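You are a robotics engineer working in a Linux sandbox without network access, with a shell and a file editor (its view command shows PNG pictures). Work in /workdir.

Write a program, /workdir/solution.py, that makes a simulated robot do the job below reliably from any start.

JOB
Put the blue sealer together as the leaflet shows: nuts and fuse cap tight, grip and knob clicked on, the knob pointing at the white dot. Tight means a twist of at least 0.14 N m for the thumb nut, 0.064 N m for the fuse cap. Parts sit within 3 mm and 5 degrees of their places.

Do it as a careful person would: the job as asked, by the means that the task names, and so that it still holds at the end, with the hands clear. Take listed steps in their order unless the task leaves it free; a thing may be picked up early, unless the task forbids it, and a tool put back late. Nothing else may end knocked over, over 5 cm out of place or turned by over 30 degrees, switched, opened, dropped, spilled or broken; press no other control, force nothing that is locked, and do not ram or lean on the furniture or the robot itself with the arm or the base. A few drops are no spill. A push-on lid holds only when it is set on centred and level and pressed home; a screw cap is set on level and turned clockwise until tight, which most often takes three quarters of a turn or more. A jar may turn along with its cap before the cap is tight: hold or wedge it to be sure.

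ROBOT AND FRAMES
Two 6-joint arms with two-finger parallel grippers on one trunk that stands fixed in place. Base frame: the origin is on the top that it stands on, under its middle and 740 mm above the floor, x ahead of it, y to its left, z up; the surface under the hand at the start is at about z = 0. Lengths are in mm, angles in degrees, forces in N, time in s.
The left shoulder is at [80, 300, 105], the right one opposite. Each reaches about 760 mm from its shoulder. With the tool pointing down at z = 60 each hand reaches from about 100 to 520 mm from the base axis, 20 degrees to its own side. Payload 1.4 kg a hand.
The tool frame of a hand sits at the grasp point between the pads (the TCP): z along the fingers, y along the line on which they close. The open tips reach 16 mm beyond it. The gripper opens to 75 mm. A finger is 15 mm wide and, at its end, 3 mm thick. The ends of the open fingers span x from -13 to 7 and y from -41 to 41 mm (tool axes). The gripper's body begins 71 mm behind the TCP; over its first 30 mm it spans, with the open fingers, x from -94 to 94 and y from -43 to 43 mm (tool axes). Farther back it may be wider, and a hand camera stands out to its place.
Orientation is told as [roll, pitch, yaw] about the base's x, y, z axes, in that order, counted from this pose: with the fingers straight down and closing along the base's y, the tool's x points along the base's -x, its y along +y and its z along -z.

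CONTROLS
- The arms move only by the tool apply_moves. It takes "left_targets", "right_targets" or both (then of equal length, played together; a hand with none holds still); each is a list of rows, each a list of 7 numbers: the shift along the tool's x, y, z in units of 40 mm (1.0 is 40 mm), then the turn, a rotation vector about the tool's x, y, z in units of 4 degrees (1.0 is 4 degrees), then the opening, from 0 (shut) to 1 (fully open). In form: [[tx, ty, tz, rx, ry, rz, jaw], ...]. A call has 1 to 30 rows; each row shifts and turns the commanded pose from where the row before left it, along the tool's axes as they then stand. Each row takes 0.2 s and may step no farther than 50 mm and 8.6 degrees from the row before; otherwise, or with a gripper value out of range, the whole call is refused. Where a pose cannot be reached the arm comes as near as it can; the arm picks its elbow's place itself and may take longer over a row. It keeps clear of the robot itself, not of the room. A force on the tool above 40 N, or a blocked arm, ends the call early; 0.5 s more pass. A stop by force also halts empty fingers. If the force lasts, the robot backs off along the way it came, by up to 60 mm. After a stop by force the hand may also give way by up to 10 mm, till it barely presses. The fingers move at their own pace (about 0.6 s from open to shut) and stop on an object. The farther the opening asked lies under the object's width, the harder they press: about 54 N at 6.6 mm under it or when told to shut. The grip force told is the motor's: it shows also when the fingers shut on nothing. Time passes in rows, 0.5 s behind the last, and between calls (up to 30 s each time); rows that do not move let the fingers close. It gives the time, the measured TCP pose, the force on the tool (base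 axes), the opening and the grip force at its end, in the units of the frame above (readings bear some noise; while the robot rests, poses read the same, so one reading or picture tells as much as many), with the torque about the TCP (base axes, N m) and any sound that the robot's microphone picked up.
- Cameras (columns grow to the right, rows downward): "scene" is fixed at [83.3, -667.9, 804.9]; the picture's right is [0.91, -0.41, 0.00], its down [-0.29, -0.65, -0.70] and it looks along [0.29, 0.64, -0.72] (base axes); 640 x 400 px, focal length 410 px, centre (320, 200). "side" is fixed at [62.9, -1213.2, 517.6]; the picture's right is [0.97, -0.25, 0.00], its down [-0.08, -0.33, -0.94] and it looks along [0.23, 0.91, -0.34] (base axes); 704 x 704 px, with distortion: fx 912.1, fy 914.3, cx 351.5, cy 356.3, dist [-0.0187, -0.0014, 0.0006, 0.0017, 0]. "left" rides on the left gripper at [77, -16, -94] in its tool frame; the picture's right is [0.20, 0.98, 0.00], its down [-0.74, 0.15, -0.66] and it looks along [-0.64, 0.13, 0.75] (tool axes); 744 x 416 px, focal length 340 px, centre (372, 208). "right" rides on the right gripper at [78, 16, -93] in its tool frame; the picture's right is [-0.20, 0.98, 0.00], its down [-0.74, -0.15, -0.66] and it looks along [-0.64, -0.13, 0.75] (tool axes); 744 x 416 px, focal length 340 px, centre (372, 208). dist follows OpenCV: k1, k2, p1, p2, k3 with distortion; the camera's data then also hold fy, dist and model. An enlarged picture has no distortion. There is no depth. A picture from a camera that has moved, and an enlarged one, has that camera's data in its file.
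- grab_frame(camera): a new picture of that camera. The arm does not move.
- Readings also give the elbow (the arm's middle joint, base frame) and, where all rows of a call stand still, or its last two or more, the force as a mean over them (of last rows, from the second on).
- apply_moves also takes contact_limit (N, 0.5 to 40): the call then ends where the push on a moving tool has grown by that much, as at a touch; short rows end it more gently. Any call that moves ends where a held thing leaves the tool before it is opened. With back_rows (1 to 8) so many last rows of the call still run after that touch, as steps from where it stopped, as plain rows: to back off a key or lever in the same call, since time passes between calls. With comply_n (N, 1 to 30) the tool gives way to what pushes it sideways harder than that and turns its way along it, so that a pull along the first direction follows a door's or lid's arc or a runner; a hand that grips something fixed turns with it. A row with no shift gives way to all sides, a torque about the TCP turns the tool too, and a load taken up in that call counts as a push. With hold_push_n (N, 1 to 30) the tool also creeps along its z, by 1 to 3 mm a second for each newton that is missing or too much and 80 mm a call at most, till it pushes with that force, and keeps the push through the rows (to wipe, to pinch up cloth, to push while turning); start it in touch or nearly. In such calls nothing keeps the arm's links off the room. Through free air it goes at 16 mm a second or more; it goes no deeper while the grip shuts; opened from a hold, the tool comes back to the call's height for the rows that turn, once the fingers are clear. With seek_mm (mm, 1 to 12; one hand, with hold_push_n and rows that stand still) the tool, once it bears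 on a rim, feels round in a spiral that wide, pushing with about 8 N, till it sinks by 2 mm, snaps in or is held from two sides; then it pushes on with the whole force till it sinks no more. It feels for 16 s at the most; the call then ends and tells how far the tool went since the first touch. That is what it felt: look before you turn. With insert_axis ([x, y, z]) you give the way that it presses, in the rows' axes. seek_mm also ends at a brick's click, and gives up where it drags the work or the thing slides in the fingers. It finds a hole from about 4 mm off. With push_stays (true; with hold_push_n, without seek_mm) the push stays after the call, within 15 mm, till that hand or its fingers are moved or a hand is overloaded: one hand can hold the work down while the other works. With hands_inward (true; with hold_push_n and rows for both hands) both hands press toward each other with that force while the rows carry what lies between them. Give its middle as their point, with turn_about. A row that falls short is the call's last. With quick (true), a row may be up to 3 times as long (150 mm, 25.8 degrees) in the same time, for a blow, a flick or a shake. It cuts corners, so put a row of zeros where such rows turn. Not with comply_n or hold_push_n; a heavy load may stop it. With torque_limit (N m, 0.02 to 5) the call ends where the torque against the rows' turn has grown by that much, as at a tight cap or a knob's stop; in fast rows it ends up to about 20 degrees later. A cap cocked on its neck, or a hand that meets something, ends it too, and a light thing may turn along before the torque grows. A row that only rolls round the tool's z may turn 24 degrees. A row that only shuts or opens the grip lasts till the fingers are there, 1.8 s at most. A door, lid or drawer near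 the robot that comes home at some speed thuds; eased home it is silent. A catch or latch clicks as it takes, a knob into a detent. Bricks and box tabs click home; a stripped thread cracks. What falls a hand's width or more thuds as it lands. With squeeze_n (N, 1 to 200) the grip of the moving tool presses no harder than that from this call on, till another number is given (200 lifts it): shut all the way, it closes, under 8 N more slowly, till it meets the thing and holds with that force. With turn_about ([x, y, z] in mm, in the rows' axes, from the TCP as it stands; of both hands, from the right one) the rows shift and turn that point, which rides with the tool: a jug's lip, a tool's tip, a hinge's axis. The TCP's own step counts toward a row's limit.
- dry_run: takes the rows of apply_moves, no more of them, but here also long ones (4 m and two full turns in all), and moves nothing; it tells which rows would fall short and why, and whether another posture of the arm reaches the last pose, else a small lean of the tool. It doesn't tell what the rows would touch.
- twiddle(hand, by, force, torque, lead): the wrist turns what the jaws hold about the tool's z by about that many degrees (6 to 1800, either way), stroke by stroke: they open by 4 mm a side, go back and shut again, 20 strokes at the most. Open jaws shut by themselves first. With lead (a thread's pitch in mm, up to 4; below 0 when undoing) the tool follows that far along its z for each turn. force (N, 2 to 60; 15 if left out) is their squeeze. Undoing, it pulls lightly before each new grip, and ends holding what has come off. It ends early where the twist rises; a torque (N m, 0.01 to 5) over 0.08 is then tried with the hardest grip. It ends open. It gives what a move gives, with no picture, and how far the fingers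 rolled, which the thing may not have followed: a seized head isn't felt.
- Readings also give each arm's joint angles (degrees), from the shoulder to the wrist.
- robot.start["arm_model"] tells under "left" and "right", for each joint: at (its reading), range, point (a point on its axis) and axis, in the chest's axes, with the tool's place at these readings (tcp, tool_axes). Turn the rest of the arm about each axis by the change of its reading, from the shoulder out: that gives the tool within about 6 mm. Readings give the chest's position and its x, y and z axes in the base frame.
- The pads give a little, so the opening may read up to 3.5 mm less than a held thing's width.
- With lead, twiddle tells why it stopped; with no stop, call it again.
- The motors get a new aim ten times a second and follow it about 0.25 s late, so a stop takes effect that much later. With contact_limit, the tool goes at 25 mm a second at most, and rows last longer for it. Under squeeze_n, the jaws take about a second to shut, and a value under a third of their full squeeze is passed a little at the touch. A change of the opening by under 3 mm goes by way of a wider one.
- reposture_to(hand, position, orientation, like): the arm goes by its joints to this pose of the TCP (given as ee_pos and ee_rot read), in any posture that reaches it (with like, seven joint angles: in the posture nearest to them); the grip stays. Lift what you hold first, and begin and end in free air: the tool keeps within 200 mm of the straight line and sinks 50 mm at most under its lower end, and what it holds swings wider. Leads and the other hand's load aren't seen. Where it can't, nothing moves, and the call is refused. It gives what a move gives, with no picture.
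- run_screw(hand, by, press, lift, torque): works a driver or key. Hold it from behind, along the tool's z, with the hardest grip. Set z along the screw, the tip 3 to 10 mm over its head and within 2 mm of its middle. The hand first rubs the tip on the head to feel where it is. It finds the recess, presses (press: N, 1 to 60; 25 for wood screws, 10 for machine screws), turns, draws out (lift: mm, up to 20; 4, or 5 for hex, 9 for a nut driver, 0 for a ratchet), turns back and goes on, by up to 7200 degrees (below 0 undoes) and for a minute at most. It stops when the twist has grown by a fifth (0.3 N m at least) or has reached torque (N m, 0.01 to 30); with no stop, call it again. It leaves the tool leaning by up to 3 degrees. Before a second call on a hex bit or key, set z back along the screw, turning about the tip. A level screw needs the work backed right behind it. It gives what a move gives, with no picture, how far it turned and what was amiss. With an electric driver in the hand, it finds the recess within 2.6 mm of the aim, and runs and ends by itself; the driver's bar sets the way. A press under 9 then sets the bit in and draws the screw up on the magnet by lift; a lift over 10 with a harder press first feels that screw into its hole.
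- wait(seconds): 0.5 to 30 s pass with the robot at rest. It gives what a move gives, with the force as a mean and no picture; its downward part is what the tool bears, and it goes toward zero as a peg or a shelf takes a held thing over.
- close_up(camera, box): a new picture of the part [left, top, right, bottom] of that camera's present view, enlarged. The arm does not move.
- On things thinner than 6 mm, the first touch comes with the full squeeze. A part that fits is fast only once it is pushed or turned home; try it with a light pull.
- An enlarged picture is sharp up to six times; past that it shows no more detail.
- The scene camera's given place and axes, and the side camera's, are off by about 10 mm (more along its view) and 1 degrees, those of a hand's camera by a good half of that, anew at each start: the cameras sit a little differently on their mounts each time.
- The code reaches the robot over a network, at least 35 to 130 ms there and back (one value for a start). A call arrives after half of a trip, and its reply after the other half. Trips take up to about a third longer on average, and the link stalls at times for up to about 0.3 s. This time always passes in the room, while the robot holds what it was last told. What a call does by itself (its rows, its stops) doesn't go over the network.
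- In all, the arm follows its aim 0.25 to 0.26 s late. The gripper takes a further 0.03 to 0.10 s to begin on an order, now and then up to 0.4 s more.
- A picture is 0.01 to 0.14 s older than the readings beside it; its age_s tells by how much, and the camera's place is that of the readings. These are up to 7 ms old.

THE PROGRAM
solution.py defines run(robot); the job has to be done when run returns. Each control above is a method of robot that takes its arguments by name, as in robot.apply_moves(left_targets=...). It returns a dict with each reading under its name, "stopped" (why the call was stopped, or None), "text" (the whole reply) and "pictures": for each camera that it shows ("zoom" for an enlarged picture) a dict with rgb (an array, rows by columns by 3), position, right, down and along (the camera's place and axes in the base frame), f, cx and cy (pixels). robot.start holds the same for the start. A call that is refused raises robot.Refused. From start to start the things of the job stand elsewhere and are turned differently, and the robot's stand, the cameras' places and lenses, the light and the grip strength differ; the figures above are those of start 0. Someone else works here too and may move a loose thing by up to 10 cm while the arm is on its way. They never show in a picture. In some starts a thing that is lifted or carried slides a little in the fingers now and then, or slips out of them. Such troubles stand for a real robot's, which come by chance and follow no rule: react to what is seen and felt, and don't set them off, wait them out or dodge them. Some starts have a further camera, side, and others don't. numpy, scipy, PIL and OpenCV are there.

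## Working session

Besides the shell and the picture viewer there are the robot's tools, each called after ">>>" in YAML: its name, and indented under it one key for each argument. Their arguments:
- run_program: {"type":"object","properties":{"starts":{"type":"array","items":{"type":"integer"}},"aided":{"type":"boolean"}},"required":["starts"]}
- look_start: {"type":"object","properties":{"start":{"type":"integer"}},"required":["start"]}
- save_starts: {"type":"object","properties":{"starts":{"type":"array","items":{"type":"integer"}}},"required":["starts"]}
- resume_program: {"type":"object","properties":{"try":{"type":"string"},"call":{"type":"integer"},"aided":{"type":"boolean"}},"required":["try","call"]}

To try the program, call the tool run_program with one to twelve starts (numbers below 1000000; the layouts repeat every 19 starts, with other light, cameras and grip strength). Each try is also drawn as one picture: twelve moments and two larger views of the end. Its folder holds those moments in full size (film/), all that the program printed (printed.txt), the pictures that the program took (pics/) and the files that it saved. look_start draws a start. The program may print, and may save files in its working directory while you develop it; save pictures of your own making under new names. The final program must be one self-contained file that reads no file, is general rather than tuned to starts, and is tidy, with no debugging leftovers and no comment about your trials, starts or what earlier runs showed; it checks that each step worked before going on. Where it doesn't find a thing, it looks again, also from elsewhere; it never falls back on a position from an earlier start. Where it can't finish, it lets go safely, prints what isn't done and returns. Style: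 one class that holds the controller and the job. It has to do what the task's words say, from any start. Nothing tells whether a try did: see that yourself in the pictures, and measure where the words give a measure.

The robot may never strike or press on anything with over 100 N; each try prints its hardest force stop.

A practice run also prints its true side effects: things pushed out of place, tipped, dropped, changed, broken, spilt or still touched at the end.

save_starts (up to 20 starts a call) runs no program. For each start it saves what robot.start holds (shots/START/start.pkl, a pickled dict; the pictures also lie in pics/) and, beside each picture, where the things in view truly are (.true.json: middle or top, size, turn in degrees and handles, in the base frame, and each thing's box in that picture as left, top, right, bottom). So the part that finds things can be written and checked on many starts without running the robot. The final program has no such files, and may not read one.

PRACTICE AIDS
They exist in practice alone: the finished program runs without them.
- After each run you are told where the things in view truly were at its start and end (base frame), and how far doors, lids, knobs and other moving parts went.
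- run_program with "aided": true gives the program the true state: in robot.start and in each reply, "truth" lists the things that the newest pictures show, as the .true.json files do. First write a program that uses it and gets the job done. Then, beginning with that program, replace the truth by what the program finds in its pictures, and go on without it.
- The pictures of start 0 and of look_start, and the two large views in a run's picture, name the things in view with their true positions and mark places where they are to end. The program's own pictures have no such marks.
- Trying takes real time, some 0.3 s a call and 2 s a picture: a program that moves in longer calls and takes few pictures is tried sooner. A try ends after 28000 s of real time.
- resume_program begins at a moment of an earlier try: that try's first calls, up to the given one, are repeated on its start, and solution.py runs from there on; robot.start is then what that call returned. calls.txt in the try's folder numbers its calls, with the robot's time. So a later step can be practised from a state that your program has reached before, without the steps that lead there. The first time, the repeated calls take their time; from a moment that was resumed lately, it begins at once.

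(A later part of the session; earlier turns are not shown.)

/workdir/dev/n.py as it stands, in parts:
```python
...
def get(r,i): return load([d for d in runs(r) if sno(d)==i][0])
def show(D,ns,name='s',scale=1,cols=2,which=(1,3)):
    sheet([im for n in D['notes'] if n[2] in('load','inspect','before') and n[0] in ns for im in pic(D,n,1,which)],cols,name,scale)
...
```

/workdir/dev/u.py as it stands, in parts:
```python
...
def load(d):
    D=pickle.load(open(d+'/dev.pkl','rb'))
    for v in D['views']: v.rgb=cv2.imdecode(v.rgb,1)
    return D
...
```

```bash
cd /workdir/dev; cat harness.py x4.py x5.py n.py mk.sh; cat fake.py; cat u.py | head -80
```

```text
import pickle, time, traceback
np.set_printoptions(precision=1, suppress=True, linewidth=170)
class Tap:
    def __init__(s, robot): s.robot = robot; s.start = robot.start; s.Refused = robot.Refused; s.n = 0; s.log = []; s.spent = {}
    def __getattr__(s, name):
        def f(**k):
            t = time.time(); r = getattr(s.robot, name)(**k); s.n += 1
            s.spent[name] = s.spent.get(name, 0) + time.time() - t
            s.log.append((name, k, {a: b for a, b in r.items() if a not in ('pictures',)}))
            return r
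        return f
class Dev(SealerAssembly):
    views = []; notes = []
    def look(s, *a, **k):
        v = super().look(*a, **k); s.views.append(v); v.n = s.robot.n; return v
    def note(s, *w): s.notes.append((s.robot.n, s.reply['time'], *w))
    def dump(s):
        out = []
        for v in s.views:
            w = SimpleNamespace(**vars(v)); w.rgb = cv2.imencode('.png', v.rgb.astype(np.uint8))[1]; out.append(w)
        pickle.dump(dict(notes=s.notes, fixtures=s.fixtures, limits=s.limits, parts=[(p.kind.name, p.pose) for p in s.parts], views=out, log=s.robot.log, offsets=s.offsets, roots=s.roots, mount=s.mount, base=s.base, start={k: v for k, v in s.robot.start.items()}), open('dev.pkl', 'wb'))
SHARED = {k.name: k for k, _ in STEPS} | dict(BOARD=BOARD, LEAFLET=LEAFLET)
class Pk(pickle.Pickler):
    def persistent_id(s, o): return next((n for n, k in SHARED.items() if k is o), None)
class Un(pickle.Unpickler):
    def persistent_load(s, n): return SHARED[n]
def checkpoint(s, **more):
    d = {k: v for k, v in vars(s).items() if k not in ('robot', 'survey_views', 'parts', 'load')}
    d['parts'] = [vars(p) for p in s.parts]; d['load'] = {h: None if p is None else s.parts.index(p) for h, p in s.load.items()}
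    d['reply'] = {k: v for k, v in s.reply.items() if k != 'pictures'}
    Pk(open(f'state{s.robot.n}.pkl', 'wb')).dump((d, {**s.robot.start, 'pictures': {h: s.robot.start['pictures'][h] for h in SIDES}}, more, s.robot.n)); s.note('checkpoint', s.robot.n)
def restore(robot):
    import glob
    for f in sorted(glob.glob('/workdir/runs/*/state*.pkl'))[::-1]:
        d, start, more, n = Un(open(f, 'rb')).load()
        if all(abs(np.subtract(d['reply'][h + '_ee_pos'], robot.start[h + '_ee_pos'])).max() < 0.6 for h in SIDES) and abs(d['reply']['time'] - robot.start['time']) < 20: break
    else: raise SystemError('no state')
    tap = Tap(robot); tap.start = start; tap.n = n; s = Dev(tap); vars(s).update(d); s.parts = [Part(**p) for p in d['parts']]
    s.load = {h: None if i is None else s.parts[i] for h, i in d['load'].items()}; s.more = more; return s
def run(robot):
    s = restore(robot) if robot.start['time'] > 1 else Dev(Tap(robot)); t = time.time()
    try: experiment(s)
    except Exception: traceback.print_exc()
    print('sim', round(s.reply['time']), 'cpu', round(time.process_time()), 'real', round(time.time() - t), {k: round(v) for k, v in s.robot.spent.items()}, 'calls', s.robot.n)
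    s.dump()
def cached(s):
    import glob
    for f in sorted(glob.glob('/workdir/dev/cache/*.pkl')):
        D = pickle.load(open(f, 'rb'))
        if D['key'] == list(s.robot.start['left_ee_pos']) + list(s.robot.start['right_ee_pos']): break
    else:
        s.calibrate(); s.survey(); return
    for hand in SIDES: s.play(hand, [shift(z=25) @ s.aim[hand]]); s.park(hand)
    s.offsets, s.mount, s.roots, s.base, s.limits = D['offsets'], D['mount'], D['roots'], D['base'], D['limits']; s.limits[0, 2] = 0
    s.fixtures = [({2: LEAFLET, 6: BOARD}[n], p) for n, p in D['fixtures']]; s.first_mount = dict(s.mount)
    for p, (n, pose) in zip(s.parts, D['parts']): p.pose = pose
def fetch(s,kind,goal):
    for n in range(3):
        parts=[p for p in s.parts if p.kind is kind and p.pose is not None]
        plan=s.plan(parts,goal);s.examine(plan.part,plan.hand);plan=s.plan([plan.part],goal);hand=plan.hand
        s.note('plan',kind.name,hand,plan.cost,plan.final,-(plan.start@plan.grasp)[2,2])
        s.pick(plan)
        if plan.final: break
        tool=plan.end@inverse(plan.part.in_hand)
        s.go(hand,s.posture(hand,shift(z=25)@tool));s.glide(hand,shift(z=-1)@tool);s.let_go(hand)
    goal=inverse(s.base)@plan.end
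    s.go(hand,s.posture(hand,s.tool_for(hand,goal,kind.entry+16)))
    s.watch(OTHER[hand],kind,s.base@shift(*(kind.entry+3)*kind.way)@goal);s.measure(hand,goal)
    return hand,plan.part,goal
def done(s,hand,part,goal):
    s.parts.remove(part);r=s.inspect(hand,part.kind,goal);s.sealer=s.sealer+placed(part.kind.bodies,goal);print(part.kind.name,r[0],round(r[1],2))
def seat(s,hand,goal,target,ok):
    kind=s.load[hand].kind
    for k in range(3):
        s.line_up(hand,goal)
        s.glide(hand,s.tool_for(hand,goal,max(target,kind.entry-6)),pace=2)
        m=s.measure(hand,goal);print(kind.name,'try',k,np.array(m))
        if m[0]<ok: break
        s.glide(hand,s.tool_for(hand,goal,kind.entry+6))
    if target<kind.entry-6: s.glide(hand,s.tool_for(hand,goal,target),pace=3)
def experiment(s):
    cached(s)
    for kind,goal in STEPS[:3]:
        hand,part,goal=fetch(s,kind,goal)
        seat(s,hand,goal,{BAR.name:-2,ELEMENT.name:4.5,NUT.name:2.5}[kind.name],{BAR.name:1.5,ELEMENT.name:14,NUT.name:7}[kind.name])
        if kind is NUT: checkpoint(s,hand=hand,goal=goal)
        s.let_go(hand);done(s,hand,part,goal)
from u import *
np.set_printoptions(precision=1)
def notes(D,a=0,b=1e9,skip=()):
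    arr=[]
    for n in D['notes']:
        if not a<=n[0]<=b or n[2] in skip: continue
        if n[2]=='arrive':
            if n[3]==0: arr.append('|')
            arr.append(f'{n[4]:.1f}');continue
        if arr: print('   arr',' '.join(arr));arr=[]
        print(n[0],round(n[1]),*[(round(float(x),2) if isinstance(x,float) else [round(float(y),2) for y in x] if isinstance(x,list) else x) for x in n[2:] if not(isinstance(x,np.ndarray) and x.ndim>1 or isinstance(x,list) and isinstance(x[0],int))])
KINDS={k.name:k for k,_ in STEPS}
def pic(D,n,scale=1,which=(1,3)):
    V={v.n:v for v in D['views']};poses=[x for x in n[4:] if isinstance(x,np.ndarray) and x.ndim==2]
    if n[2]=='before': return [overlay(V[n[6]],[(KINDS[n[3]].bodies,poses[0])],scale)]
    return [overlay(V[k],[(BASE,poses[1]),(KINDS[n[3]].bodies,poses[0])],scale) for j,k in enumerate(n[6]) if j in which]
def get(r,i): return load([d for d in runs(r) if sno(d)==i][0])
def show(D,ns,name='s',scale=1,cols=2,which=(1,3)):
    sheet([im for n in D['notes'] if n[2] in('load','inspect','before') and n[0] in ns for im in pic(D,n,1,which)],cols,name,scale)
if __name__=='__main__':
    D=get(int(sys.argv[1]),int(sys.argv[2]));a,b=(map(int,sys.argv[3:5]) if len(sys.argv)>3 else (0,1e9));notes(D,a,b,('base',))
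cd /workdir/dev; cat harness.py "$@" > /tmp/x.py; python build.py /tmp/x.py; python -m py_compile /workdir/solution.py
"""kinematic stand-in for smoke tests: python fake.py START  (runs /workdir/solution.py)"""
import sys,pickle,runpy,os,numpy as np,cv2
from scipy.spatial import ConvexHull
sys.path.insert(0,'/workdir/dev')
from lib import *
from p1 import ideal
from u import start
COL={'blue':(30,80,160),'unblue':(90,90,90),'brass':(170,120,30),'red':(170,50,30),'black':(18,18,18),'white':(235,235,230),'any':(190,190,195),None:(30,30,30)}
def faces(b):
    if not hasattr(b,'F'):
        c=b.middle+(b.corners-b.middle)*(b.half/np.maximum(b.half-b.soft,1e-3));H=ConvexHull(c);b.F=(c,H.equations)
    return b.F
class Fake:
    class Refused(Exception): pass
    def __init__(s,i):
        s.w=ideal(i);s.start=dict(start(i));s.q={h:read_joints(s.start,h) for h in SIDES};s.aim={h:read_tool(s.start,h) for h in SIDES}
        s.jaw=dict.fromkeys(SIDES,75.);s.held=dict.fromkeys(SIDES);s.t=0;s.mount=dict(s.w.mount)
    def tool(s,h): return tool_at(ROOTS[h],s.q[h])
    def reply(s,**k):
        r=dict(time=s.t,stopped=None,text='',pictures={})
        for h in SIDES:
            T=s.tool(h);r[h+'_ee_pos']=place_of(T).tolist();r[h+'_ee_rot']=Rotation.from_matrix((T@DOWN)[:3,:3]).as_euler('xyz',degrees=True).tolist()
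            r[h+'_grip_width']=s.jaw[h];r[h+'_grasp_force']=0;r[h+'_wrist_force']=[0,0,0];r[h+'_torque']=[0,0,0]
        return {**r,**k}
    def settle(s,p):
        for k,g in STEPS:
            if k is p.kind:
                G=s.w.base@g@k.turns;d=step_between(G,p.pose);j=np.argmin(length(d[:,3:]))
                if length(np.cross(place_of(inverse(s.w.base)@p.pose)-place_of(g),k.way))<4 and length(d[j,:3])<30: p.pose=G[j];return
        p.pose=levelled(p.pose,0)@p.kind.rests[-1]
    def apply_moves(s,left_targets=None,right_targets=None,**k):
        for h,rows in (('left',left_targets),('right',right_targets)):
            for r in rows or []:
                st=np.array(r[:6])*[40,40,40,4,4,4]
                if len(rows)>30 or length(st[:3])>50 or length(st[3:])>8.6 or not 0<=r[6]<=1: raise s.Refused('row')
                s.aim[h]=s.aim[h]@nudge(st);c=joints_for(ROOTS[h],s.aim[h]);s.t+=.2
                if np.isfinite(c).all(): s.q[h]=np.clip(s.q[h],c-FRICTION,c+FRICTION)
                T=s.tool(h);j=r[6]*75
                if s.held[h]: s.held[h][0].pose=T@s.held[h][1]
                if s.held[h] and j>s.held[h][0].kind.width: s.settle(s.held[h][0]);s.held[h]=None
                if not s.held[h]:
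                    s.jaw[h]=j
                    for p in s.w.parts:
                        l=apply(inverse(p.pose)@T,[[0,0,14]])[0]
                        if j<p.kind.width<=s.prev(h) and (l>p.kind.low-1).all() and (l<p.kind.high+1).all(): s.held[h]=(p,inverse(T)@p.pose);s.jaw[h]=p.kind.width-1
                setattr(s,'p'+h,s.jaw[h])
        s.t+=.5;return s.reply()
    def prev(s,h): return getattr(s,'p'+h,75)
    def twiddle(s,hand,**k):
        if s.held[hand]: s.settle(s.held[hand][0]);s.held[hand]=None
        s.jaw[hand]=30;s.t+=10;return s.reply(text='the twist rose',stopped=None)
    def wait(s,seconds): return s.reply()
    def grab_frame(s,camera): return s.reply(pictures={camera:s.render(camera,(0,0,744,416))})
    def close_up(s,camera,box): return s.reply(pictures={'zoom':s.render(camera,box)})
    def render(s,h,box):
        p=s.start['pictures'][h];z=744/(box[2]-box[0]);f=p['f']*z;cx,cy=(p['cx']-box[0])*z,(p['cy']-box[1])*z
        cam=s.tool(h)@s.mount[h];im=np.full((416,744,3),110,np.float32);zb=np.full((416,744),1e9,np.float32)
        things=[(BASE,s.w.base),(hand_bodies(s.jaw[h]),s.tool(h))]+[(b[:1] if b is LEAFLET else b,q) for b,q in s.w.fixtures]+[(q.kind.bodies,q.pose) for q in s.w.parts]+[(WALL,shift(0,s.w.limits[1,1]))]
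        for bodies,pose in things:
            L=inverse(cam)@pose;B=inverse(L)
            for b in bodies:
                c,eq=faces(b);P=apply(L,c)
                if P[:,2].max()<5: continue
                uv=P[:,:2]/P[:,2:].clip(1)*f+[cx-.5,cy-.5];lo=np.floor(uv.min(0)).clip(0,[744,416]).astype(int);hi=np.ceil(uv.max(0)+1).clip(0,[744,416]).astype(int)
                if (hi<=lo).any(): continue
                v,u=np.mgrid[lo[1]:hi[1],lo[0]:hi[0]];R=np.float32(np.stack([(u-cx+.5)/f,(v-cy+.5)/f,u*0+1],-1)@B[:3,:3].T);E=np.unique(eq.round(5),axis=0)
                ent=np.zeros(u.shape,np.float32);lea=ent+1e8;sh=ent+1
                for e in E:
                    sl=R@np.float32(e[:3]);cut=np.float32(-(e[:3]@B[:3,3]+e[3]))/np.where(abs(sl)<1e-9,np.float32(1e-9),sl);m=(sl<0)&(cut>ent)
                    ent=np.where(m,cut,ent);sh=np.where(m,np.float32(.7+.3*(pose[:3,:3]@e[:3])@[.3,.2,.93]),sh);lea=np.where(sl>0,np.minimum(lea,cut),lea)
                Z_=zb[lo[1]:hi[1],lo[0]:hi[0]];m=(ent<lea)&(ent<Z_+.1)&(ent>0);Z_[m]=ent[m]
                col=COL[b.tint] if not(b.tint=='any' and b.half.min()<.1) else (40,40,40)
                im[lo[1]:hi[1],lo[0]:hi[0]][m]=sh[m][:,None]*col
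        return dict(rgb=cv2.GaussianBlur(im,(0,0),.7).astype(np.uint8),f=f,cx=cx,cy=cy)
WALL=[box((0,900),(0,5),(0,300),'black')]
if __name__=='__main__':
    F=Fake(int(sys.argv[1]));os.chdir('/tmp');M=runpy.run_path('/workdir/solution.py');G=M['run'].__globals__
    def cached(s):
        for hand in SIDES: s.park(hand) if s.play(hand,[shift(z=25)@s.aim[hand]]) is None else 0
        s.base,s.limits=F.w.base,F.w.limits;s.fixtures=[(G['LEAFLET'] if b is LEAFLET else G['BOARD'],p) for b,p in F.w.fixtures];s.first_mount=dict(s.mount)
        for p,q in zip(s.parts,F.w.parts): p.pose=q.pose
    if len(sys.argv)<3: G['cached']=cached
    M['run'](F)
import glob,pickle,sys,time,json
import numpy as np,cv2
from PIL import Image
from lib import *
from util import last,run as rundir,pics,sheet
np.set_printoptions(precision=2,suppress=True,linewidth=170)
def campose(p):
    u,_,v=np.linalg.svd(np.array([p['right'],p['down'],p['along']]).T)
    M=shift(*p['position']);M[:3,:3]=u@v;return M
def overlay(view,items,scale=1,gamma=0.7):
    im=(255*(view.rgb/255)**gamma).astype(np.uint8)
    if scale!=1: im=cv2.resize(im,None,fx=scale,fy=scale,interpolation=cv2.INTER_CUBIC)
    for bodies,pose in items:
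        o=outline(view,bodies,pose)
        if not len(o.points): continue
        g,s,_=match(trace(o,3),pose,0.8)
        for p,w in zip(o.pixels,s):
            q=((p+.5)*scale-.5).round().astype(int)
            im[q[1]:q[1]+2,q[0]:q[0]+2]=(0,255,0) if w>.5 else (255,0,0)
    return im
def start(i): return pickle.load(open(f'/workdir/shots/{i}/start.pkl','rb'))
from scipy.spatial import cKDTree
def calibrate(make,par,free,groups,reach=(5,3,2.5),slack=(20,20,20,10,10,10),prior=2.0,show=True):
    """groups: list of [views,pose,guess]; make(par,key) with key=view.key (same within group unless split)"""
    par0=dict(par)
    for rc in reach:
        cache={}
        def models(key):
            if key not in cache: cache[key]=[make(par,key)]+[make({**par,k:par[k]+0.1},key) for k in free]
            return cache[key]
        H=np.eye(len(free))/prior**2;b=np.array([par0[k]-par[k] for k in free])/prior**2;sc=[];keep=[]
        for g in groups:
            rows=[]
            for v in g[0]:
                model,*alts=models(getattr(v,'key',None))
                o=outline(v,model,g[1])
                if not len(o.points): continue
                gap,sure,ch=match(trace(o,int(rc*1.5+1)),g[1],rc/2.5);J=np.zeros((len(gap),len(free)));eye=place_of(inverse(g[1])@v.camera)
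                for k,alt in enumerate(alts):
                    for i in np.unique(o.owner):
                        a,m=alt[i],model[i]
                        if a.planes.shape==m.planes.shape and np.allclose(a.planes,m.planes) and a.soft==m.soft: continue
                        sel=o.owner==i;P=edges_of(a,eye,v.focal,0.7)[0]
                        q=P[cKDTree(P).query(o.points[sel])[1]]
                        J[sel,k]=((project(v,apply(g[1],q))-o.pixels[sel])*o.normals[sel]).sum(1)/0.1
                rows.append((gap,sure*o.weights/4,ch,J,sure))
            gap,w,ch,J,su=(np.concatenate(x) for x in zip(*rows));sc.append(su.mean())
            K=np.diag(1/np.square(slack));A=np.linalg.inv(ch.T*w@ch+K);Bm=J.T*w@ch;c=ch.T@(w*gap)-K@step_between(g[2],g[1])
            H+=J.T*w@J-Bm@A@Bm.T;b+=J.T@(w*gap)-Bm@A@c;keep.append((A,Bm,c))
        d=np.linalg.solve(H,b)
        for g,(A,Bm,c) in zip(groups,keep): g[1]=g[1]@nudge(A@(c-Bm.T@d))
        for k,x in zip(free,d): par[k]+=x
    sd=np.sqrt(np.diag(np.linalg.inv(H)))
    if show: print(' '.join(f'{k}={par[k]:.2f}({s:.2f})' for k,s in zip(free,sd)));print('scores',np.round(sc,2))
    return par
def load(d):
    D=pickle.load(open(d+'/dev.pkl','rb'))
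    for v in D['views']: v.rgb=cv2.imdecode(v.rgb,1)
    return D
def runs(*ns): return sorted([d for n in ns for d in rundir(n)],key=lambda d:int(d.split('start')[1]))
def sno(d): return int(d.split('start')[1])
def truth(i):
    sys.path.insert(0,'/workdir');from truth_tab import things
    return things(i%19)
def true_base(i):
    t=[t for t in truth(i) if t['name']=='sealer base'][0];return shift(*t['centre'][:2])@turn(Z,t['yaw'])@shift(-20,24,50)
def survey(i):
    d,off,mount,roots,base=pickle.load(open('/workdir/dev/cal.pkl','rb'))[i];D=load(d)
    class R: start=D['start']
    s=SealerAssembly(R);s.offsets,s.mount,s.roots,s.base=off,mount,roots,base;V=D['views'][4:]
    for v in V:
        L=links(roots[v.hand],v.read+off[v.hand]);v.camera=L[6]@mount[v.hand];v.blockers=[(hand_bodies(75),L[6],1.5),(LINK_BODIES[1],L[1],0)]+v.blockers[2:]
    return s,V
def mosaic(V,z=0,area=((0,800),(-600,900)),sc=1.5):
    xs,ys=np.arange(*area[0],sc)[::-1],np.arange(*area[1],sc)[::-1];cells=grid(xs,ys,[z]).reshape(len(xs),len(ys),3);A=0;W=1e-30
    for v in V:
        c=cells[::4,::4];d=place_of(v.camera)-c;w=in_sight(v,c.reshape(-1,3)).reshape(c.shape[:2])*(unit(d)[...,2].clip(0))**12
        w=cv2.resize(cv2.erode(w,np.ones((2,2))),(len(ys),len(xs)))[...,None];A=A+w*sample(v.rgb,project(v,cells));W=W+w
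    return (A/W).astype(np.uint8)
def revive(d):
```

>>> run_program:
  starts: [0,3,13]

```text
start 0: the program ran to its end; ended at 201 s after 181 calls; force stops 0; side effects: none; picture: runs/015_start0/film.png
truly, at the start (base frame, mm): sealer base middle [333.0, 37.0, 45.0], turned -91.0 degrees; insulating bar middle [208.0, 308.0, 7.0], turned -57.0 degrees; heating element middle [378.0, 318.0, 18.0], turned -91.0 degrees; strip cover middle [542.0, 327.0, 8.0], turned -136.0 degrees; clamp strip middle [582.0, -291.0, 4.0], turned -111.0 degrees; clamp strip middle [474.0, -270.0, 4.0], turned 87.0 degrees; fuse middle [314.0, 379.0, 24.0], turned 89.0 degrees; pressure arm middle [117.0, 42.0, 23.0], turned -91.0 degrees; hinge pin middle [204.0, 144.0, 7.0], turned 135.0 degrees; thumb nut middle [259.0, -174.0, 9.0], turned -91.0 degrees; thumb nut middle [176.0, -105.0, 9.0], turned 105.0 degrees; thumb nut middle [450.0, -107.0, 9.0], turned 159.0 degrees; thumb nut middle [422.0, -195.0, 9.0], turned -112.0 degrees; fuse cap middle [232.0, -365.0, 11.0], turned -101.0 degrees; timer knob middle [421.0, -273.0, 9.0], turned -80.0 degrees; palm grip middle [245.0, -238.0, 13.0], turned 89.0 degrees
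truly, at the end (base frame, mm): sealer base middle [333.0, 37.0, 45.0], turned -91.0 degrees; insulating bar middle [358.0, 57.0, 57.0], turned -91.0 degrees; heating element middle [358.0, 58.0, 62.0], turned 89.0 degrees; strip cover middle [542.0, 327.0, 8.0], turned -136.0 degrees; clamp strip middle [582.0, -291.0, 4.0], turned -111.0 degrees; clamp strip middle [474.0, -270.0, 4.0], turned 87.0 degrees; fuse middle [314.0, 379.0, 24.0], turned 89.0 degrees; pressure arm middle [117.0, 42.0, 23.0], turned -91.0 degrees; hinge pin middle [204.0, 144.0, 7.0], turned 135.0 degrees; thumb nut middle [259.0, -174.0, 9.0], turned -91.0 degrees; thumb nut middle [176.0, -105.0, 9.0], turned 105.0 degrees; thumb nut middle [450.0, -107.0, 9.0], turned 159.0 degrees; thumb nut middle [355.0, -35.0, 80.0], turned -84.0 degrees; fuse cap middle [232.0, -365.0, 11.0], turned -101.0 degrees; timer knob middle [421.0, -273.0, 9.0], turned -80.0 degrees; palm grip middle [245.0, -238.0, 13.0], turned 89.0 degrees
insulating bar try 0 [4.7 1.6]
insulating bar try 1 [4.7 1.9]
insulating bar try 2 [0.1 0.5]
insulating bar [-0.1 -0.2 -0.1 -1.6  0.   0.1] 0.96
heating element try 0 [9.5 0.1]
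heating element [-0.7 -0.1 -0.  -1.3 -0.1  0. ] 0.92
thumb nut try 0 [4.6 0.3]
thumb nut [-0.1 -0.5  4.8 -1.4 -0.2  0.1] 0.57
sim 200 cpu 28 real 395 {'apply_moves': 257, 'close_up': 54, 'grab_frame': 58} calls 181

start 3: the program ran to its end; ended at 184 s after 164 calls; force stops 0; side effects: none; picture: runs/015_start3/film.png
truly, at the start (base frame, mm): sealer base middle [412.0, 316.0, 45.0], turned -88.0 degrees; insulating bar middle [118.0, 454.0, 7.0], turned -104.0 degrees; heating element middle [308.0, 614.0, 18.0], turned -89.0 degrees; strip cover middle [446.0, 581.0, 8.0], turned 91.0 degrees; clamp strip middle [555.0, 6.0, 4.0], turned 175.0 degrees; clamp strip middle [458.0, 24.0, 4.0], turned -85.0 degrees; fuse middle [241.0, 673.0, 24.0], turned 91.0 degrees; pressure arm middle [265.0, 296.0, 23.0], turned -95.0 degrees; hinge pin middle [533.0, 644.0, 7.0], turned -10.0 degrees; thumb nut middle [124.0, 197.0, 9.0], turned -95.0 degrees; thumb nut middle [388.0, 20.0, 9.0], turned 76.0 degrees; thumb nut middle [302.0, 121.0, 9.0], turned 101.0 degrees; thumb nut middle [294.0, 33.0, 9.0], turned 70.0 degrees; fuse cap middle [187.0, 14.0, 11.0], turned -59.0 degrees; timer knob middle [333.0, -18.0, 9.0], turned 7.0 degrees; palm grip middle [98.0, 102.0, 13.0], turned -27.0 degrees
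truly, at the end (base frame, mm): sealer base middle [412.0, 316.0, 45.0], turned -88.0 degrees; insulating bar middle [436.0, 336.0, 57.0], turned -88.0 degrees; heating element middle [436.0, 337.0, 62.0], turned -88.0 degrees; strip cover middle [446.0, 581.0, 8.0], turned 91.0 degrees; clamp strip middle [555.0, 6.0, 4.0], turned 175.0 degrees; clamp strip middle [458.0, 24.0, 4.0], turned -85.0 degrees; fuse middle [241.0, 673.0, 24.0], turned 91.0 degrees; pressure arm middle [265.0, 296.0, 23.0], turned -95.0 degrees; hinge pin middle [533.0, 644.0, 7.0], turned -10.0 degrees; thumb nut middle [124.0, 197.0, 9.0], turned -95.0 degrees; thumb nut middle [388.0, 20.0, 9.0], turned 76.0 degrees; thumb nut middle [302.0, 121.0, 9.0], turned 101.0 degrees; thumb nut middle [340.0, 23.0, 9.0], turned -70.0 degrees; fuse cap middle [187.0, 14.0, 11.0], turned -59.0 degrees; timer knob middle [333.0, -18.0, 9.0], turned 7.0 degrees; palm grip middle [98.0, 102.0, 13.0], turned -27.0 degrees
insulating bar try 0 [1.9 1. ]
insulating bar try 1 [2. 1.]
insulating bar try 2 [1.3 0.6]
insulating bar [-0.4  0.  -0.4  0.  -0.2 -0.1] 0.96
heating element try 0 [9.9 1. ]
heating element [ 0.1  0.1 -0.1  0.9 -0.  -0. ] 0.91
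Traceback (most recent call last):
  File "solution.py", line 1386, in run
    try: experiment(s)
         ~~~~~~~~~~^^^
  File "solution.py", line 1428, in experiment
    hand,part,goal=fetch(s,kind,goal)
                   ~~~~~^^^^^^^^^^^^^
  File "solution.py", line 1411, in fetch
    s.go(hand,s.posture(hand,s.tool_for(hand,goal,kind.entry+16)))
    ~~~~^^^^^^^^^^^^^^^^^^^^^^^^^^^^^^^^^^^^^^^^^^^^^^^^^^^^^^^^^^
  File "solution.py", line 747, in go
    raise Setback(f"the {hand} arm was stopped: {stopped}")
<run_path>.Setback: the left arm was stopped: stopped in row 9 (left hand): the held thing left the tool; the commanded pose is now the measured one
sim 184 cpu 23 real 354 {'apply_moves': 244, 'close_up': 44, 'grab_frame': 44} calls 164

start 13: the program ran to its end; ended at 111 s after 99 calls; force stops 0; side effects: none; picture: runs/015_start13/film.png
truly, at the start (base frame, mm): sealer base middle [361.0, 134.0, 45.0], turned -90.0 degrees; insulating bar middle [481.0, 240.0, 7.0], turned 94.0 degrees; heating element middle [385.0, 399.0, 18.0], turned -91.0 degrees; strip cover middle [542.0, 403.0, 8.0], turned 165.0 degrees; clamp strip middle [404.0, -100.0, 4.0], turned -87.0 degrees; clamp strip middle [526.0, -221.0, 4.0], turned 145.0 degrees; fuse middle [321.0, 460.0, 24.0], turned 89.0 degrees; pressure arm middle [137.0, 48.0, 23.0], turned 85.0 degrees; hinge pin middle [232.0, 362.0, 7.0], turned 35.0 degrees; thumb nut middle [255.0, 41.0, 9.0], turned -176.0 degrees; thumb nut middle [224.0, -3.0, 9.0], turned -140.0 degrees; thumb nut middle [356.0, -46.0, 9.0], turned 90.0 degrees; thumb nut middle [290.0, -97.0, 9.0], turned 62.0 degrees; fuse cap middle [95.0, -155.0, 11.0], turned -24.0 degrees; timer knob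 middle [473.0, -101.0, 9.0], turned -18.0 degrees; palm grip middle [212.0, -138.0, 13.0], turned -11.0 degrees
truly, at the end (base frame, mm): sealer base middle [361.0, 134.0, 45.0], turned -90.0 degrees; insulating bar middle [385.0, 155.0, 57.0], turned 91.0 degrees; heating element middle [385.0, 154.0, 62.0], turned 90.0 degrees; strip cover middle [542.0, 403.0, 8.0], turned 165.0 degrees; clamp strip middle [404.0, -100.0, 4.0], turned -87.0 degrees; clamp strip middle [526.0, -221.0, 4.0], turned 145.0 degrees; pressure arm middle [137.0, 48.0, 23.0], turned 85.0 degrees; hinge pin middle [232.0, 362.0, 7.0], turned 35.0 degrees; thumb nut middle [255.0, 41.0, 9.0], turned -176.0 degrees; thumb nut middle [224.0, -3.0, 9.0], turned -140.0 degrees; thumb nut middle [356.0, -46.0, 9.0], turned 90.0 degrees; thumb nut middle [302.0, -98.0, 10.0], turned 126.0 degrees; fuse cap middle [95.0, -155.0, 11.0], turned -24.0 degrees; timer knob middle [473.0, -101.0, 9.0], turned -18.0 degrees; palm grip middle [212.0, -138.0, 13.0], turned -11.0 degrees; cream divider middle [273.0, -367.0, 20.0], turned -90.0 degrees
insulating bar try 0 [0.2 0.6]
insulating bar [-0.3 -0.  -0.1  0.  -0.   0.3] 0.98
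heating element try 0 [11.1  0.7]
heating element [ 0.3 -0.9 -0.1 -1.2 -0.1  0. ] 0.93
Traceback (most recent call last):
  File "solution.py", line 1386, in run
    try: experiment(s)
         ~~~~~~~~~~^^^
  File "solution.py", line 1428, in experiment
    hand,part,goal=fetch(s,kind,goal)
                   ~~~~~^^^^^^^^^^^^^
  File "solution.py", line 1406, in fetch
    s.pick(plan)
    ~~~~~~^^^^^^
  File "solution.py", line 1250, in pick
    raise Setback(f"the {kind.name} was not caught")
<run_path>.Setback: the thumb nut was not caught
sim 111 cpu 19 real 203 {'apply_moves': 135, 'close_up': 28, 'grab_frame': 24} calls 99
```

```bash
cd /workdir/dev; export OMP_NUM_THREADS=1; python n.py 15 0; echo; python n.py 15 3; echo; python n.py 15 13 60 200
```

```text
6 9 examined insulating bar [0.87]
6 9 plan insulating bar left 1.14 True 1.0
8 14 before insulating bar 0.83 [ 1.3 -0.7 -0.8  0.2  0.2  0.3] 8
   arr | 2.7 1.9 0.5
14 23 gripped insulating bar 13.1 [-1.3  0.  -0.5  0.  -0.1 -0.1]
22 32 load insulating bar 0.86 [-1.  -0.7 -4.1 -2.3 -1.7 -0.3] [0.85, 0.61]
22 32 misses 19.81 3.98 [-2.2 -2.5 17.5 -1.7 -1.9 -0.7]
   arr | 1.8 1.7 1.5 1.6 1.2 1.8
32 43 load insulating bar 0.76 [-0.1 -0.1  0.  -0.7 -0.1  0.2] [0.88, 0.68]
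32 43 misses 5.33 1.58 [-0.6  1.2  5.2 -0.8 -0.1  0.3]
   arr | 1.1 1.1 0.9 1.0 1.4 0.8
42 54 load insulating bar 0.79 [-0.1 -0.   0.9  1.1  0.9  0.2] [0.87, 0.51]
42 54 misses 9.11 0.42 [0.3 0.  8.  1.1 0.9 0.2]
47 57 load insulating bar 0.76 [ 0.2  0.1 -0.8 -0.5 -1.7 -0.2] [0.51, 0.47]
47 57 misses 4.71 1.59 [ 1.5  0.3  2.3 -0.3 -2.  -0.2]
   arr | 1.4 1.5 0.7
55 64 load insulating bar 0.82 [-0.2  0.1 -0.2  0.4 -0.   0. ] [0.84, 0.68]
55 64 misses 5.66 0.73 [ 0.7  0.2  5.5  0.5  0.1 -0. ]
60 67 load insulating bar 0.74 [ 0.3 -0.2  0.1 -1.5 -0.  -0.1] [0.73, 0.2]
60 67 misses 4.68 1.93 [ 1.8 -0.7  4.3 -1.5 -0.3 -0.1]
   arr | 2.1 1.9 1.5 1.1 0.7
70 78 load insulating bar 0.81 [-0.2  0.1 -0.1  1.3  0.   0.1] [0.85, 0.7]
70 78 misses 5.03 0.82 [-0.6  0.5  5.   1.3  0.   0.1]
75 80 load insulating bar 0.96 [ 0.1 -0.1  0.1 -0.2  0.1 -0. ] [0.5, 0.52]
75 80 misses 0.11 0.51 [-0.3  0.2 -0.   0.  -0.1  0.2]
83 86 inspect insulating bar 0.96 [-0.1 -0.2 -0.1 -1.6  0.   0.1] [0.63, 0.71]
86 93 examined heating element [0.82]
86 93 plan heating element left 1.54 True 1.0
88 98 before heating element 0.64 [ 2.6 -0.1 -0.7  0.   0.1 -0. ] 88
   arr | 0.7
92 103 gripped heating element 2.8 [-0.7 -0.   1.1 -0.   0.  -0.1]
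100 115 load heating element 0.92 [-1.3  0.2 -1.7 -0.2 -0.1  0.3] [0.2, 0.82]
100 115 misses 33.1 7.3 [-4.1  3.9 31.7 -0.3 -0.8  1.2]
   arr | 0.8 0.7
106 120 load heating element 0.86 [ 0.   0.  -0.1 -0.5  0.1  0. ] [0.22, 0.69]
106 120 misses 18.34 2.25 [ 0.9 -1.2 17.9 -0.4  0.3 -0.5]
   arr | 1.0 1.0 2.7 0.5
114 128 load heating element 0.87 [-0.2  0.3 -0.2  0.2  0.1  0.3] [0.24, 0.69]
114 128 misses 18.9 1.55 [ 0.2  0.8 18.6  0.2  0.2  0.4]
   arr | 0.4
119 130 load heating element 0.87 [ 0.2 -0.3  0.3  0.1 -0.1 -0.2] [0.23, 0.69]
119 130 misses 19.77 0.91 [ 0.1 -0.3 19.3 -0.1 -0.3 -0.3]
124 133 load heating element 0.89 [ 0.1 -0.2  0.2 -1.   0.1  0. ] [0.21, 0.75]
124 133 misses 9.53 0.1 [ 0.  -0.1  9.4 -1.1 -0.1  0. ]
133 141 inspect heating element 0.92 [-0.7 -0.1 -0.  -1.3 -0.1  0. ] [0.56, 0.74]
136 151 examined thumb nut [0.88]
136 151 plan thumb nut right 0.69 True 0.98
138 154 before thumb nut 0.79 [-1.   0.4 -0.4 -0.2 -0.2  0.5] 138
   arr | 0.7
142 160 gripped thumb nut 20.5 [ 2.  -0.   1.7 -0.1 -0.2  0.1]
150 171 load thumb nut 0.77 [ 2.8  0.1 -3.8  0.3 -0.6 -0. ] [0.82, 0.68]
150 171 misses 21.43 1.82 [ 1.7 -0.6 21.4  0.2 -1.1 -0.1]
   arr | 1.1 1.7 1.3 1.3 1.5 1.3
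160 182 load thumb nut 0.7 [ 0.1 -0.1 -0.   0.1 -0.3  0. ] [0.67, 0.57]
160 182 misses 10.31 1.1 [-0.7 -0.8 10.3 -0.   0.1  0.1]
   arr | 1.4 1.0 0.6
167 189 load thumb nut 0.7 [-0.   0.1  0.   0.3 -0.  -0.1] [0.68, 0.58]
167 189 misses 11.59 0.63 [-0.6  0.1 11.6  0.3  0.2 -0.2]
172 192 load thumb nut 0.65 [ 0.4  0.1  0.   0.2 -1.6  0.1] [0.69, 0.54]
172 192 misses 4.64 0.33 [ 0.3  0.   4.6  0.4 -1.4  0.1]
173 195 checkpoint 173
181 200 inspect thumb nut 0.57 [-0.1 -0.5  4.8 -1.4 -0.2  0.1] [0.61, 0.82]

6 9 examined insulating bar [0.92]
6 9 plan insulating bar left 1.27 True 1.0
8 13 before insulating bar 0.91 [ 2.8 -1.2 -2.6  0.5 -0.2 -0. ] 8
   arr | 0.4
12 19 gripped insulating bar 12.8 [-0.1  0.  -0.1  0.1 -0.1  0.1]
20 31 load insulating bar 0.89 [-0.8 -0.4  2.5  1.1 -8.1  0.1] [0.74, 0.77]
20 31 misses 32.02 2.44 [ 1.5  0.1 20.7  0.7 -9.3 -0.2]
   arr | 1.0 1.8 1.0 1.3 1.0 0.5
30 41 load insulating bar 0.86 [-0.   0.2 -0.1  0.9  0.1  0.1] [0.75, 0.88]
30 41 misses 5.5 2.39 [-2.3  0.5  5.2  1.3  0.2  0.1]
   arr | 0.6 1.2 0.3
37 47 load insulating bar 0.91 [-0.1  0.8  0.1  2.6  0.2 -0.3] [0.72, 0.92]
37 47 misses 7.31 1.44 [-0.1  0.9  7.   2.4  0.2 -0.4]
   arr | 0.6 1.1 0.6
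44 53 load insulating bar 0.9 [ 0.   0.  -0.   0.3 -0.1  0.1] [0.73, 0.91]
44 53 misses 6.42 0.66 [-0.3 -0.5  6.4  0.5  0.1  0.1]
49 56 load insulating bar 0.94 [ 0.1 -0.3 -0.2 -1.  -0.1  0.2] [0.47, 0.48]
49 56 misses 1.9 0.97 [-0.5  0.5  1.6 -1.2  0.2  0.2]
   arr | 0.8 0.8 1.2 0.6
58 64 load insulating bar 0.89 [-0.1  0.2  0.2  0.6  0.1 -0.2] [0.72, 0.91]
58 64 misses 6.26 0.5 [ 0.   0.2  6.2  0.5 -0.1 -0.2]
63 67 load insulating bar 0.94 [ 0.1 -0.2 -0.1 -1.  -0.1  0.2] [0.46, 0.49]
63 67 misses 2.04 0.98 [-0.5  0.5  1.5 -0.7  0.4  0.3]
   arr | 1.4 1.2 0.7
71 74 load insulating bar 0.9 [-0.1  0.   0.1  0.2  0.1 -0.2] [0.72, 0.9]
71 74 misses 6.43 1.37 [-1.3 -0.1  6.3  0.4  0.1 -0.2]
   arr | 0.8 0.8 0.5
78 80 load insulating bar 0.9 [-0.   0.   0.   0.2  0.   0. ] [0.72, 0.92]
78 80 misses 6.43 0.47 [-0.4 -0.1  6.3  0.3  0.1 -0.1]
83 82 load insulating bar 0.95 [ 0.1 -0.3 -0.2 -1.  -0.1  0.1] [0.46, 0.49]
83 82 misses 1.3 0.59 [-0.5  0.2  1.3 -0.8  0.   0.1]
91 88 inspect insulating bar 0.96 [-0.4  0.  -0.4  0.  -0.2 -0.1] [0.66, 0.69]
94 96 examined heating element [0.81]
94 96 plan heating element left 1.87 True 0.98
96 100 before heating element 0.6 [-0.6 -0.3 -0.5  0.   0.1 -0.2] 96
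   arr | 1.7 1.6 0.9
102 108 gripped heating element 2.9 [ 0.3 -0.   1.  -0.1  0.  -0. ]
110 118 load heating element 0.91 [ 0.9 -0.2  0.4  0.5  0.2  0.3] [0.12, 0.79]
110 118 misses 36.44 2.93 [-2.8 -0.4 34.4  0.3  1.2 -0.1]
   arr | 1.7 1.4 0.9 1.1 1.0 1.8
120 129 load heating element 0.94 [ 0.1 -0.  -0.2  0.3 -0.1  0. ] [0.17, 0.77]
120 129 misses 17.51 1.51 [-0.2  1.4 17.5  0.6  0.  -0.1]
   arr | 1.2 2.0 1.3 1.9 1.1 1.0
130 140 load heating element 0.93 [ 0.1  0.2 -0.3  0.3  0.1  0.1] [0.14, 0.77]
130 140 misses 18.97 1.41 [-0.1  1.  18.8  0.3 -0.1 -0.3]
   arr | 0.8 0.8 2.2 0.6
138 147 load heating element 0.91 [-0.  -0.1  0.2  0.1 -0.1  0. ] [0.18, 0.8]
138 147 misses 20.57 1.7 [ 0.4 -1.1 20.5 -0.   0.   0.3]
143 150 load heating element 0.87 [-0.   0.   0.1  0.2  0.1 -0.1] [0.12, 0.75]
143 150 misses 9.9 0.98 [0.2 0.7 9.7 0.5 0.1 0.1]
152 158 inspect heating element 0.91 [ 0.1  0.1 -0.1  0.9 -0.  -0. ] [0.47, 0.67]
155 168 examined thumb nut [0.87]
155 168 plan thumb nut left 0.62 True 0.99
157 173 before thumb nut 0.89 [-2.7 -0.2 -1.3  0.2 -0.5 -0.5] 157
   arr | 1.3
161 178 gripped thumb nut 20.2 [-1.6  0.  -1.3  0.   0.2 -0.1]

62 73 load heating element 0.92 [-0.7  0.1 -1.3  0.2 -0.3  0.5] [0.2, 0.83]
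62 73 misses 37.45 6.75 [-1.4  4.6 35.8  1.5 -0.9  1.2]
   arr | 0.8 1.0 0.4
69 78 load heating element 0.88 [-0.4  0.2  0.2  0.1 -0.1  0.1] [0.21, 0.73]
69 78 misses 18.66 1.83 [ 0.9 -1.  18.5 -0.2 -0.1 -0.3]
   arr | 1.1 0.7 0.7
76 84 load heating element 0.9 [ 0.2  0.1 -0.2 -0.1  0.2  0.1] [0.22, 0.74]
76 84 misses 18.43 0.69 [-0.   0.2 18.   0.1  0.2  0.3]
81 86 load heating element 0.91 [ 0.1 -0.3  0.3 -0.7 -0.1 -0.2] [0.22, 0.77]
81 86 misses 11.09 0.69 [ 0.3 -0.3 11.  -0.8 -0.1 -0.2]
90 93 inspect heating element 0.93 [ 0.3 -0.9 -0.1 -1.2 -0.1  0. ] [0.6, 0.76]
93 102 examined thumb nut [0.83]
93 102 plan thumb nut left 0.65 True 0.98
95 105 before thumb nut 0.9 [-1.6 -2.5  0.2  0.  -0.3  0.7] 95
   arr | 1.0
99 111 gripped thumb nut 0.0 [-2.1 -0.2 -6.8 -0.9  0.7  0.2]
```

```bash
cd /workdir/dev; export OMP_NUM_THREADS=1; cat > /tmp/a.py <<'E'
import sys;sys.path.insert(0,'/workdir/dev')
from n import *
D=get(15,13)
for i,(name,k,r) in enumerate(D['log'],1):
    if i>=94: print(i,name,len(k.get('left_targets',[])),r.get('time'),r.get('left_ee_pos'),r.get('left_ee_rot'),r.get('left_wrist_force'),r.get('left_grip_width'),r.get('stopped'))
print([n for n in D['notes'] if n[2]=='before'][-1])
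show(D,[95],'s')
D=get(15,3)
for i,(name,k,r) in enumerate(D['log'],1):
    if i>=157: print(i,name,len(k.get('left_targets',[])),r.get('time'),r.get('left_ee_pos'),r.get('left_ee_rot'),r.get('left_wrist_force'),r.get('left_grip_width'),r.get('stopped'))
print(D['log'][-1][2]['text'])
E
python /tmp/a.py; cat /workdir/runs/015_start13/printed.txt | tail -5; ls /workdir/runs/015_start13/film
```

```text
94 apply_moves 7 105.2 [280.9, -103.6, 89.8] [1.2, -14.8, -60.5] [-0.7, 0.4, 0.0] 62.1 None
95 close_up 0 None None None None None None
96 apply_moves 3 106.5 [279.1, -102.8, 63.1] [0.9, -14.0, -58.9] [1.0, -1.6, 0.1] 35.0 None
97 apply_moves 5 108.1 [279.6, -105.4, 51.4] [0.7, -14.2, -59.0] [-1.7, 3.0, -0.7] 35.0 None
98 apply_moves 5 109.6 [281.3, -107.1, 41.5] [1.0, -13.9, -59.4] [-0.7, 1.2, 0.9] 35.0 None
99 apply_moves 1 110.8 [285.3, -106.1, 46.6] [1.8, -14.7, -59.5] [-0.3, 0.1, 0.8] 0.0 None
(95, 105.2, 'before', 'thumb nut', np.float64(0.8976974487304688), array([-1.6, -2.5,  0.2,  0. , -0.3,  0.7]), 95, array([[  0.5,   0.9,  -0. , 289.9],
       [ -0.9,   0.5,   0. , -95.9],
       [  0. ,  -0. ,   1. ,   6.4],
       [  0. ,   0. ,   0. ,   1. ]]))
157 close_up 0 None None None None None None
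158 apply_moves 3 174.2 [283.2, 31.7, 57.8] [-0.8, -10.4, -44.3] [1.5, 0.1, 0.6] 35.7 None
159 apply_moves 5 175.8 [284.4, 30.9, 44.2] [-0.5, -10.5, -44.6] [-0.6, 0.9, -0.8] 35.7 None
160 apply_moves 5 177.4 [287.8, 29.0, 34.3] [-0.5, -11.2, -44.4] [0.3, -0.4, 0.4] 35.7 None
161 apply_moves 1 178.4 [288.3, 29.3, 34.0] [-0.5, -11.2, -44.4] [-0.3, -0.1, 2.4] 20.2 None
162 apply_moves 4 179.8 [287.7, 29.5, 47.6] [-0.4, -10.8, -44.5] [-0.4, 0.5, -0.7] 20.2 None
163 apply_moves 4 181.2 [287.7, 30.0, 76.3] [-0.4, -10.5, -44.5] [0.7, -0.7, -1.3] 20.2 None
164 apply_moves 11 184.3 [373.8, 179.1, 231.0] [-5.9, -21.6, -4.0] [0.3, 0.7, 0.5] 0.0 stopped in row 9 (left hand): the held thing left the tool; the commanded pose is now the measured one
time: 184.3
left_ee_pos: [373.8, 179.1, 231.0]
left_ee_rot: [-5.9, -21.6, -4.0]
left_wrist_force: [0.3, 0.7, 0.5]
left_torque: [-0.03, -0.01, -0.01]
left_grip_width: 0.0
left_grasp_force: 39.3
left_joint angles: [19.1, 7.3, 0.0, 72.5, 77.8, 89.8, 14.0]
left_elbow: [109.8, 283.6, 366.1]
right_ee_pos: [212.1, -292.0, 270.9]
right_ee_rot: [7.2, -46.0, -7.2]
right_wrist_force: [0.0, -1.2, -0.1]
right_torque: [-0.02, 0.04, -0.02]
right_grip_width: 75.1
right_grasp_force: 0.1
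right_joint angles: [-1.6, -45.8, 0.0, 104.3, 75.1, 86.8, 3.9]
right_elbow: [-109.3, -295.9, 288.7]
left joints allow a turn about the tool's z of: [140.0, -100.0]
chest position: [-0.0, 0.1, 105.3]
chest axes: [[1.0, 0.0, 0.0], [0.0, 1.0, 0.0], [0.0, 0.0, 1.0]]
heard: thud
stopped in row 9 (left hand): the held thing left the tool; the commanded pose is now the measured one
    ~~~~~~^^^^^^
  File "solution.py", line 1250, in pick
    raise Setback(f"the {kind.name} was not caught")
<run_path>.Setback: the thumb nut was not caught
sim 111 cpu 19 real 203 {'apply_moves': 135, 'close_up': 28, 'grab_frame': 24} calls 99
00_0s.png
01_14s.png
02_20s.png
03_34s.png
04_48s.png
05_55s.png
06_69s.png
07_75s.png
08_86s.png
09_100s.png
10_105s.png
11_111s.png
```

View /workdir/pics/s.png

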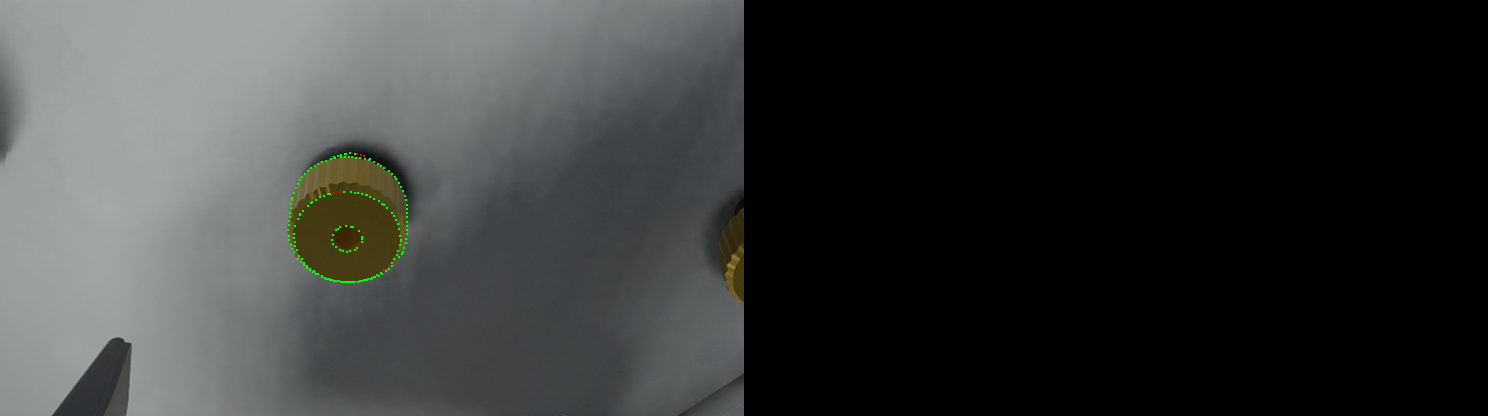

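```bash
cd /workdir/dev; export OMP_NUM_THREADS=1; sed -n 80,200p u.py; cat /workdir/truth_tab.py | head -30; python - <<'E'
import json,glob
f=sorted(glob.glob('/workdir/shots/0/pics/*.true.json'))[0]
for t in json.load(open(f))[:40] if isinstance(json.load(open(f)),list) else json.load(open(f)).get('things',[]): print(t)
E
ls /workdir/runs | tail -30 | tr '\n' ' '
```

```text
def revive(d):
    D=load(d)
    class R: start=D['start']
    s=SealerAssembly(R);s.offsets,s.mount,s.roots,s.base,s.limits=D['offsets'],D['mount'],D['roots'],D['base'],D['limits'];s.first_mount=dict(s.mount)
    s.fixtures=[({2:LEAFLET,6:BOARD}.get(len(b),b),p) for b,p in D['fixtures']]
    for p,(n,pose) in zip(s.parts,D['parts']): p.pose=pose
    return s,D
import json,glob,collections
def things(i):
    out={}
    for f in glob.glob(f'/workdir/shots/{i}/pics/*.true.json'):
        for t in json.load(open(f))['things']:
            out[(t['name'],tuple(t['centre']))]=t
    return list(out.values())
if __name__=='__main__':
    d=collections.defaultdict(list)
    for i in range(19):
        for t in things(i): d[t['name']].append((i,t))
    for n,l in d.items():
        print(n,len(l),l[0][1]['size'],set(k for _,t in l for k in t))
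        print('  ',' '.join(f"{i}:{t['centre'][0]:.0f},{t['centre'][1]:.0f}"+(f",{t['yaw']:.0f}" if n not in('thumb nut','fuse cap','palm grip','fuse') else '') for i,t in l))
{'name': 'sealer base', 'centre': [333.0, 37.0, 45.0], 'size': [290.0, 128.0, 90.0], 'yaw': -91.0, 'tilt': 0, 'foot_top_z': [0.0, 90.0], 'box': [0, 0, 188, 102]}
{'name': 'insulating bar', 'centre': [208.0, 308.0, 7.0], 'size': [140.0, 14.0, 14.0], 'yaw': -57.0, 'tilt': 0, 'foot_top_z': [0.0, 14.0]}
{'name': 'heating element', 'centre': [378.0, 318.0, 18.0], 'size': [200.0, 16.0, 8.0], 'yaw': -91.0, 'tilt': 0, 'foot_top_z': [14.0, 22.0], 'box': [243, 43, 579, 143]}
{'name': 'strip cover', 'centre': [542.0, 327.0, 8.0], 'size': [136.0, 41.0, 17.0], 'yaw': -136.0, 'tilt': 0, 'foot_top_z': [0.0, 17.0], 'box': [312, 206, 430, 324]}
{'name': 'clamp strip', 'centre': [582.0, -291.0, 4.0], 'size': [130.0, 20.0, 8.0], 'yaw': -111.0, 'tilt': 0, 'foot_top_z': [0.0, 8.0]}
{'name': 'clamp strip', 'centre': [474.0, -270.0, 4.0], 'size': [130.0, 20.0, 8.0], 'yaw': 87.0, 'tilt': 0, 'foot_top_z': [0.0, 8.0]}
{'name': 'fuse', 'centre': [314.0, 379.0, 24.0], 'size': [6.0, 6.0, 32.0], 'yaw': 89.0, 'tilt': 0, 'foot_top_z': [8.0, 40.0], 'box': [569, 0, 604, 7]}
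{'name': 'pressure arm', 'centre': [117.0, 42.0, 23.0], 'size': [286.0, 28.0, 46.0], 'yaw': -91.0, 'tilt': 0, 'foot_top_z': [0.0, 46.0]}
{'name': 'hinge pin', 'centre': [204.0, 144.0, 7.0], 'size': [18.0, 64.0, 18.0], 'yaw': 135.0, 'tilt': 7, 'foot_top_z': [-6.0, 20.0]}
{'name': 'thumb nut', 'centre': [259.0, -174.0, 9.0], 'size': [22.0, 21.0, 18.0], 'yaw': -91.0, 'tilt': 0, 'foot_top_z': [0.0, 18.0]}
{'name': 'thumb nut', 'centre': [176.0, -105.0, 9.0], 'size': [22.0, 21.0, 18.0], 'yaw': 105.0, 'tilt': 0, 'foot_top_z': [0.0, 18.0]}
{'name': 'thumb nut', 'centre': [450.0, -107.0, 9.0], 'size': [22.0, 21.0, 18.0], 'yaw': 159.0, 'tilt': 0, 'foot_top_z': [0.0, 18.0]}
{'name': 'thumb nut', 'centre': [422.0, -195.0, 9.0], 'size': [22.0, 21.0, 18.0], 'yaw': -112.0, 'tilt': 0, 'foot_top_z': [0.0, 18.0]}
{'name': 'fuse cap', 'centre': [232.0, -365.0, 11.0], 'size': [20.0, 20.0, 22.0], 'yaw': -101.0, 'tilt': 0, 'foot_top_z': [0.0, 22.0]}
{'name': 'timer knob', 'centre': [421.0, -273.0, 9.0], 'size': [27.0, 27.0, 17.0], 'yaw': -80.0, 'tilt': 0, 'foot_top_z': [0.0, 17.0]}
{'name': 'palm grip', 'centre': [245.0, -238.0, 13.0], 'size': [40.0, 40.0, 26.0], 'yaw': 89.0, 'tilt': 0, 'foot_top_z': [0.0, 26.0]}
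010_start14 010_start16 010_start18 010_start2 010_start4 010_start6 010_start7 010_start9 011_start10 011_start12 011_start15 011_start16 011_start17 011_start2 011_start5 011_start8 012_start0 012_start12 012_start13 012_start16 012_start3 012_start6 013_start0 013_start13 013_start3 014_start0 014_start3 015_start0 015_start13 015_start3 
```

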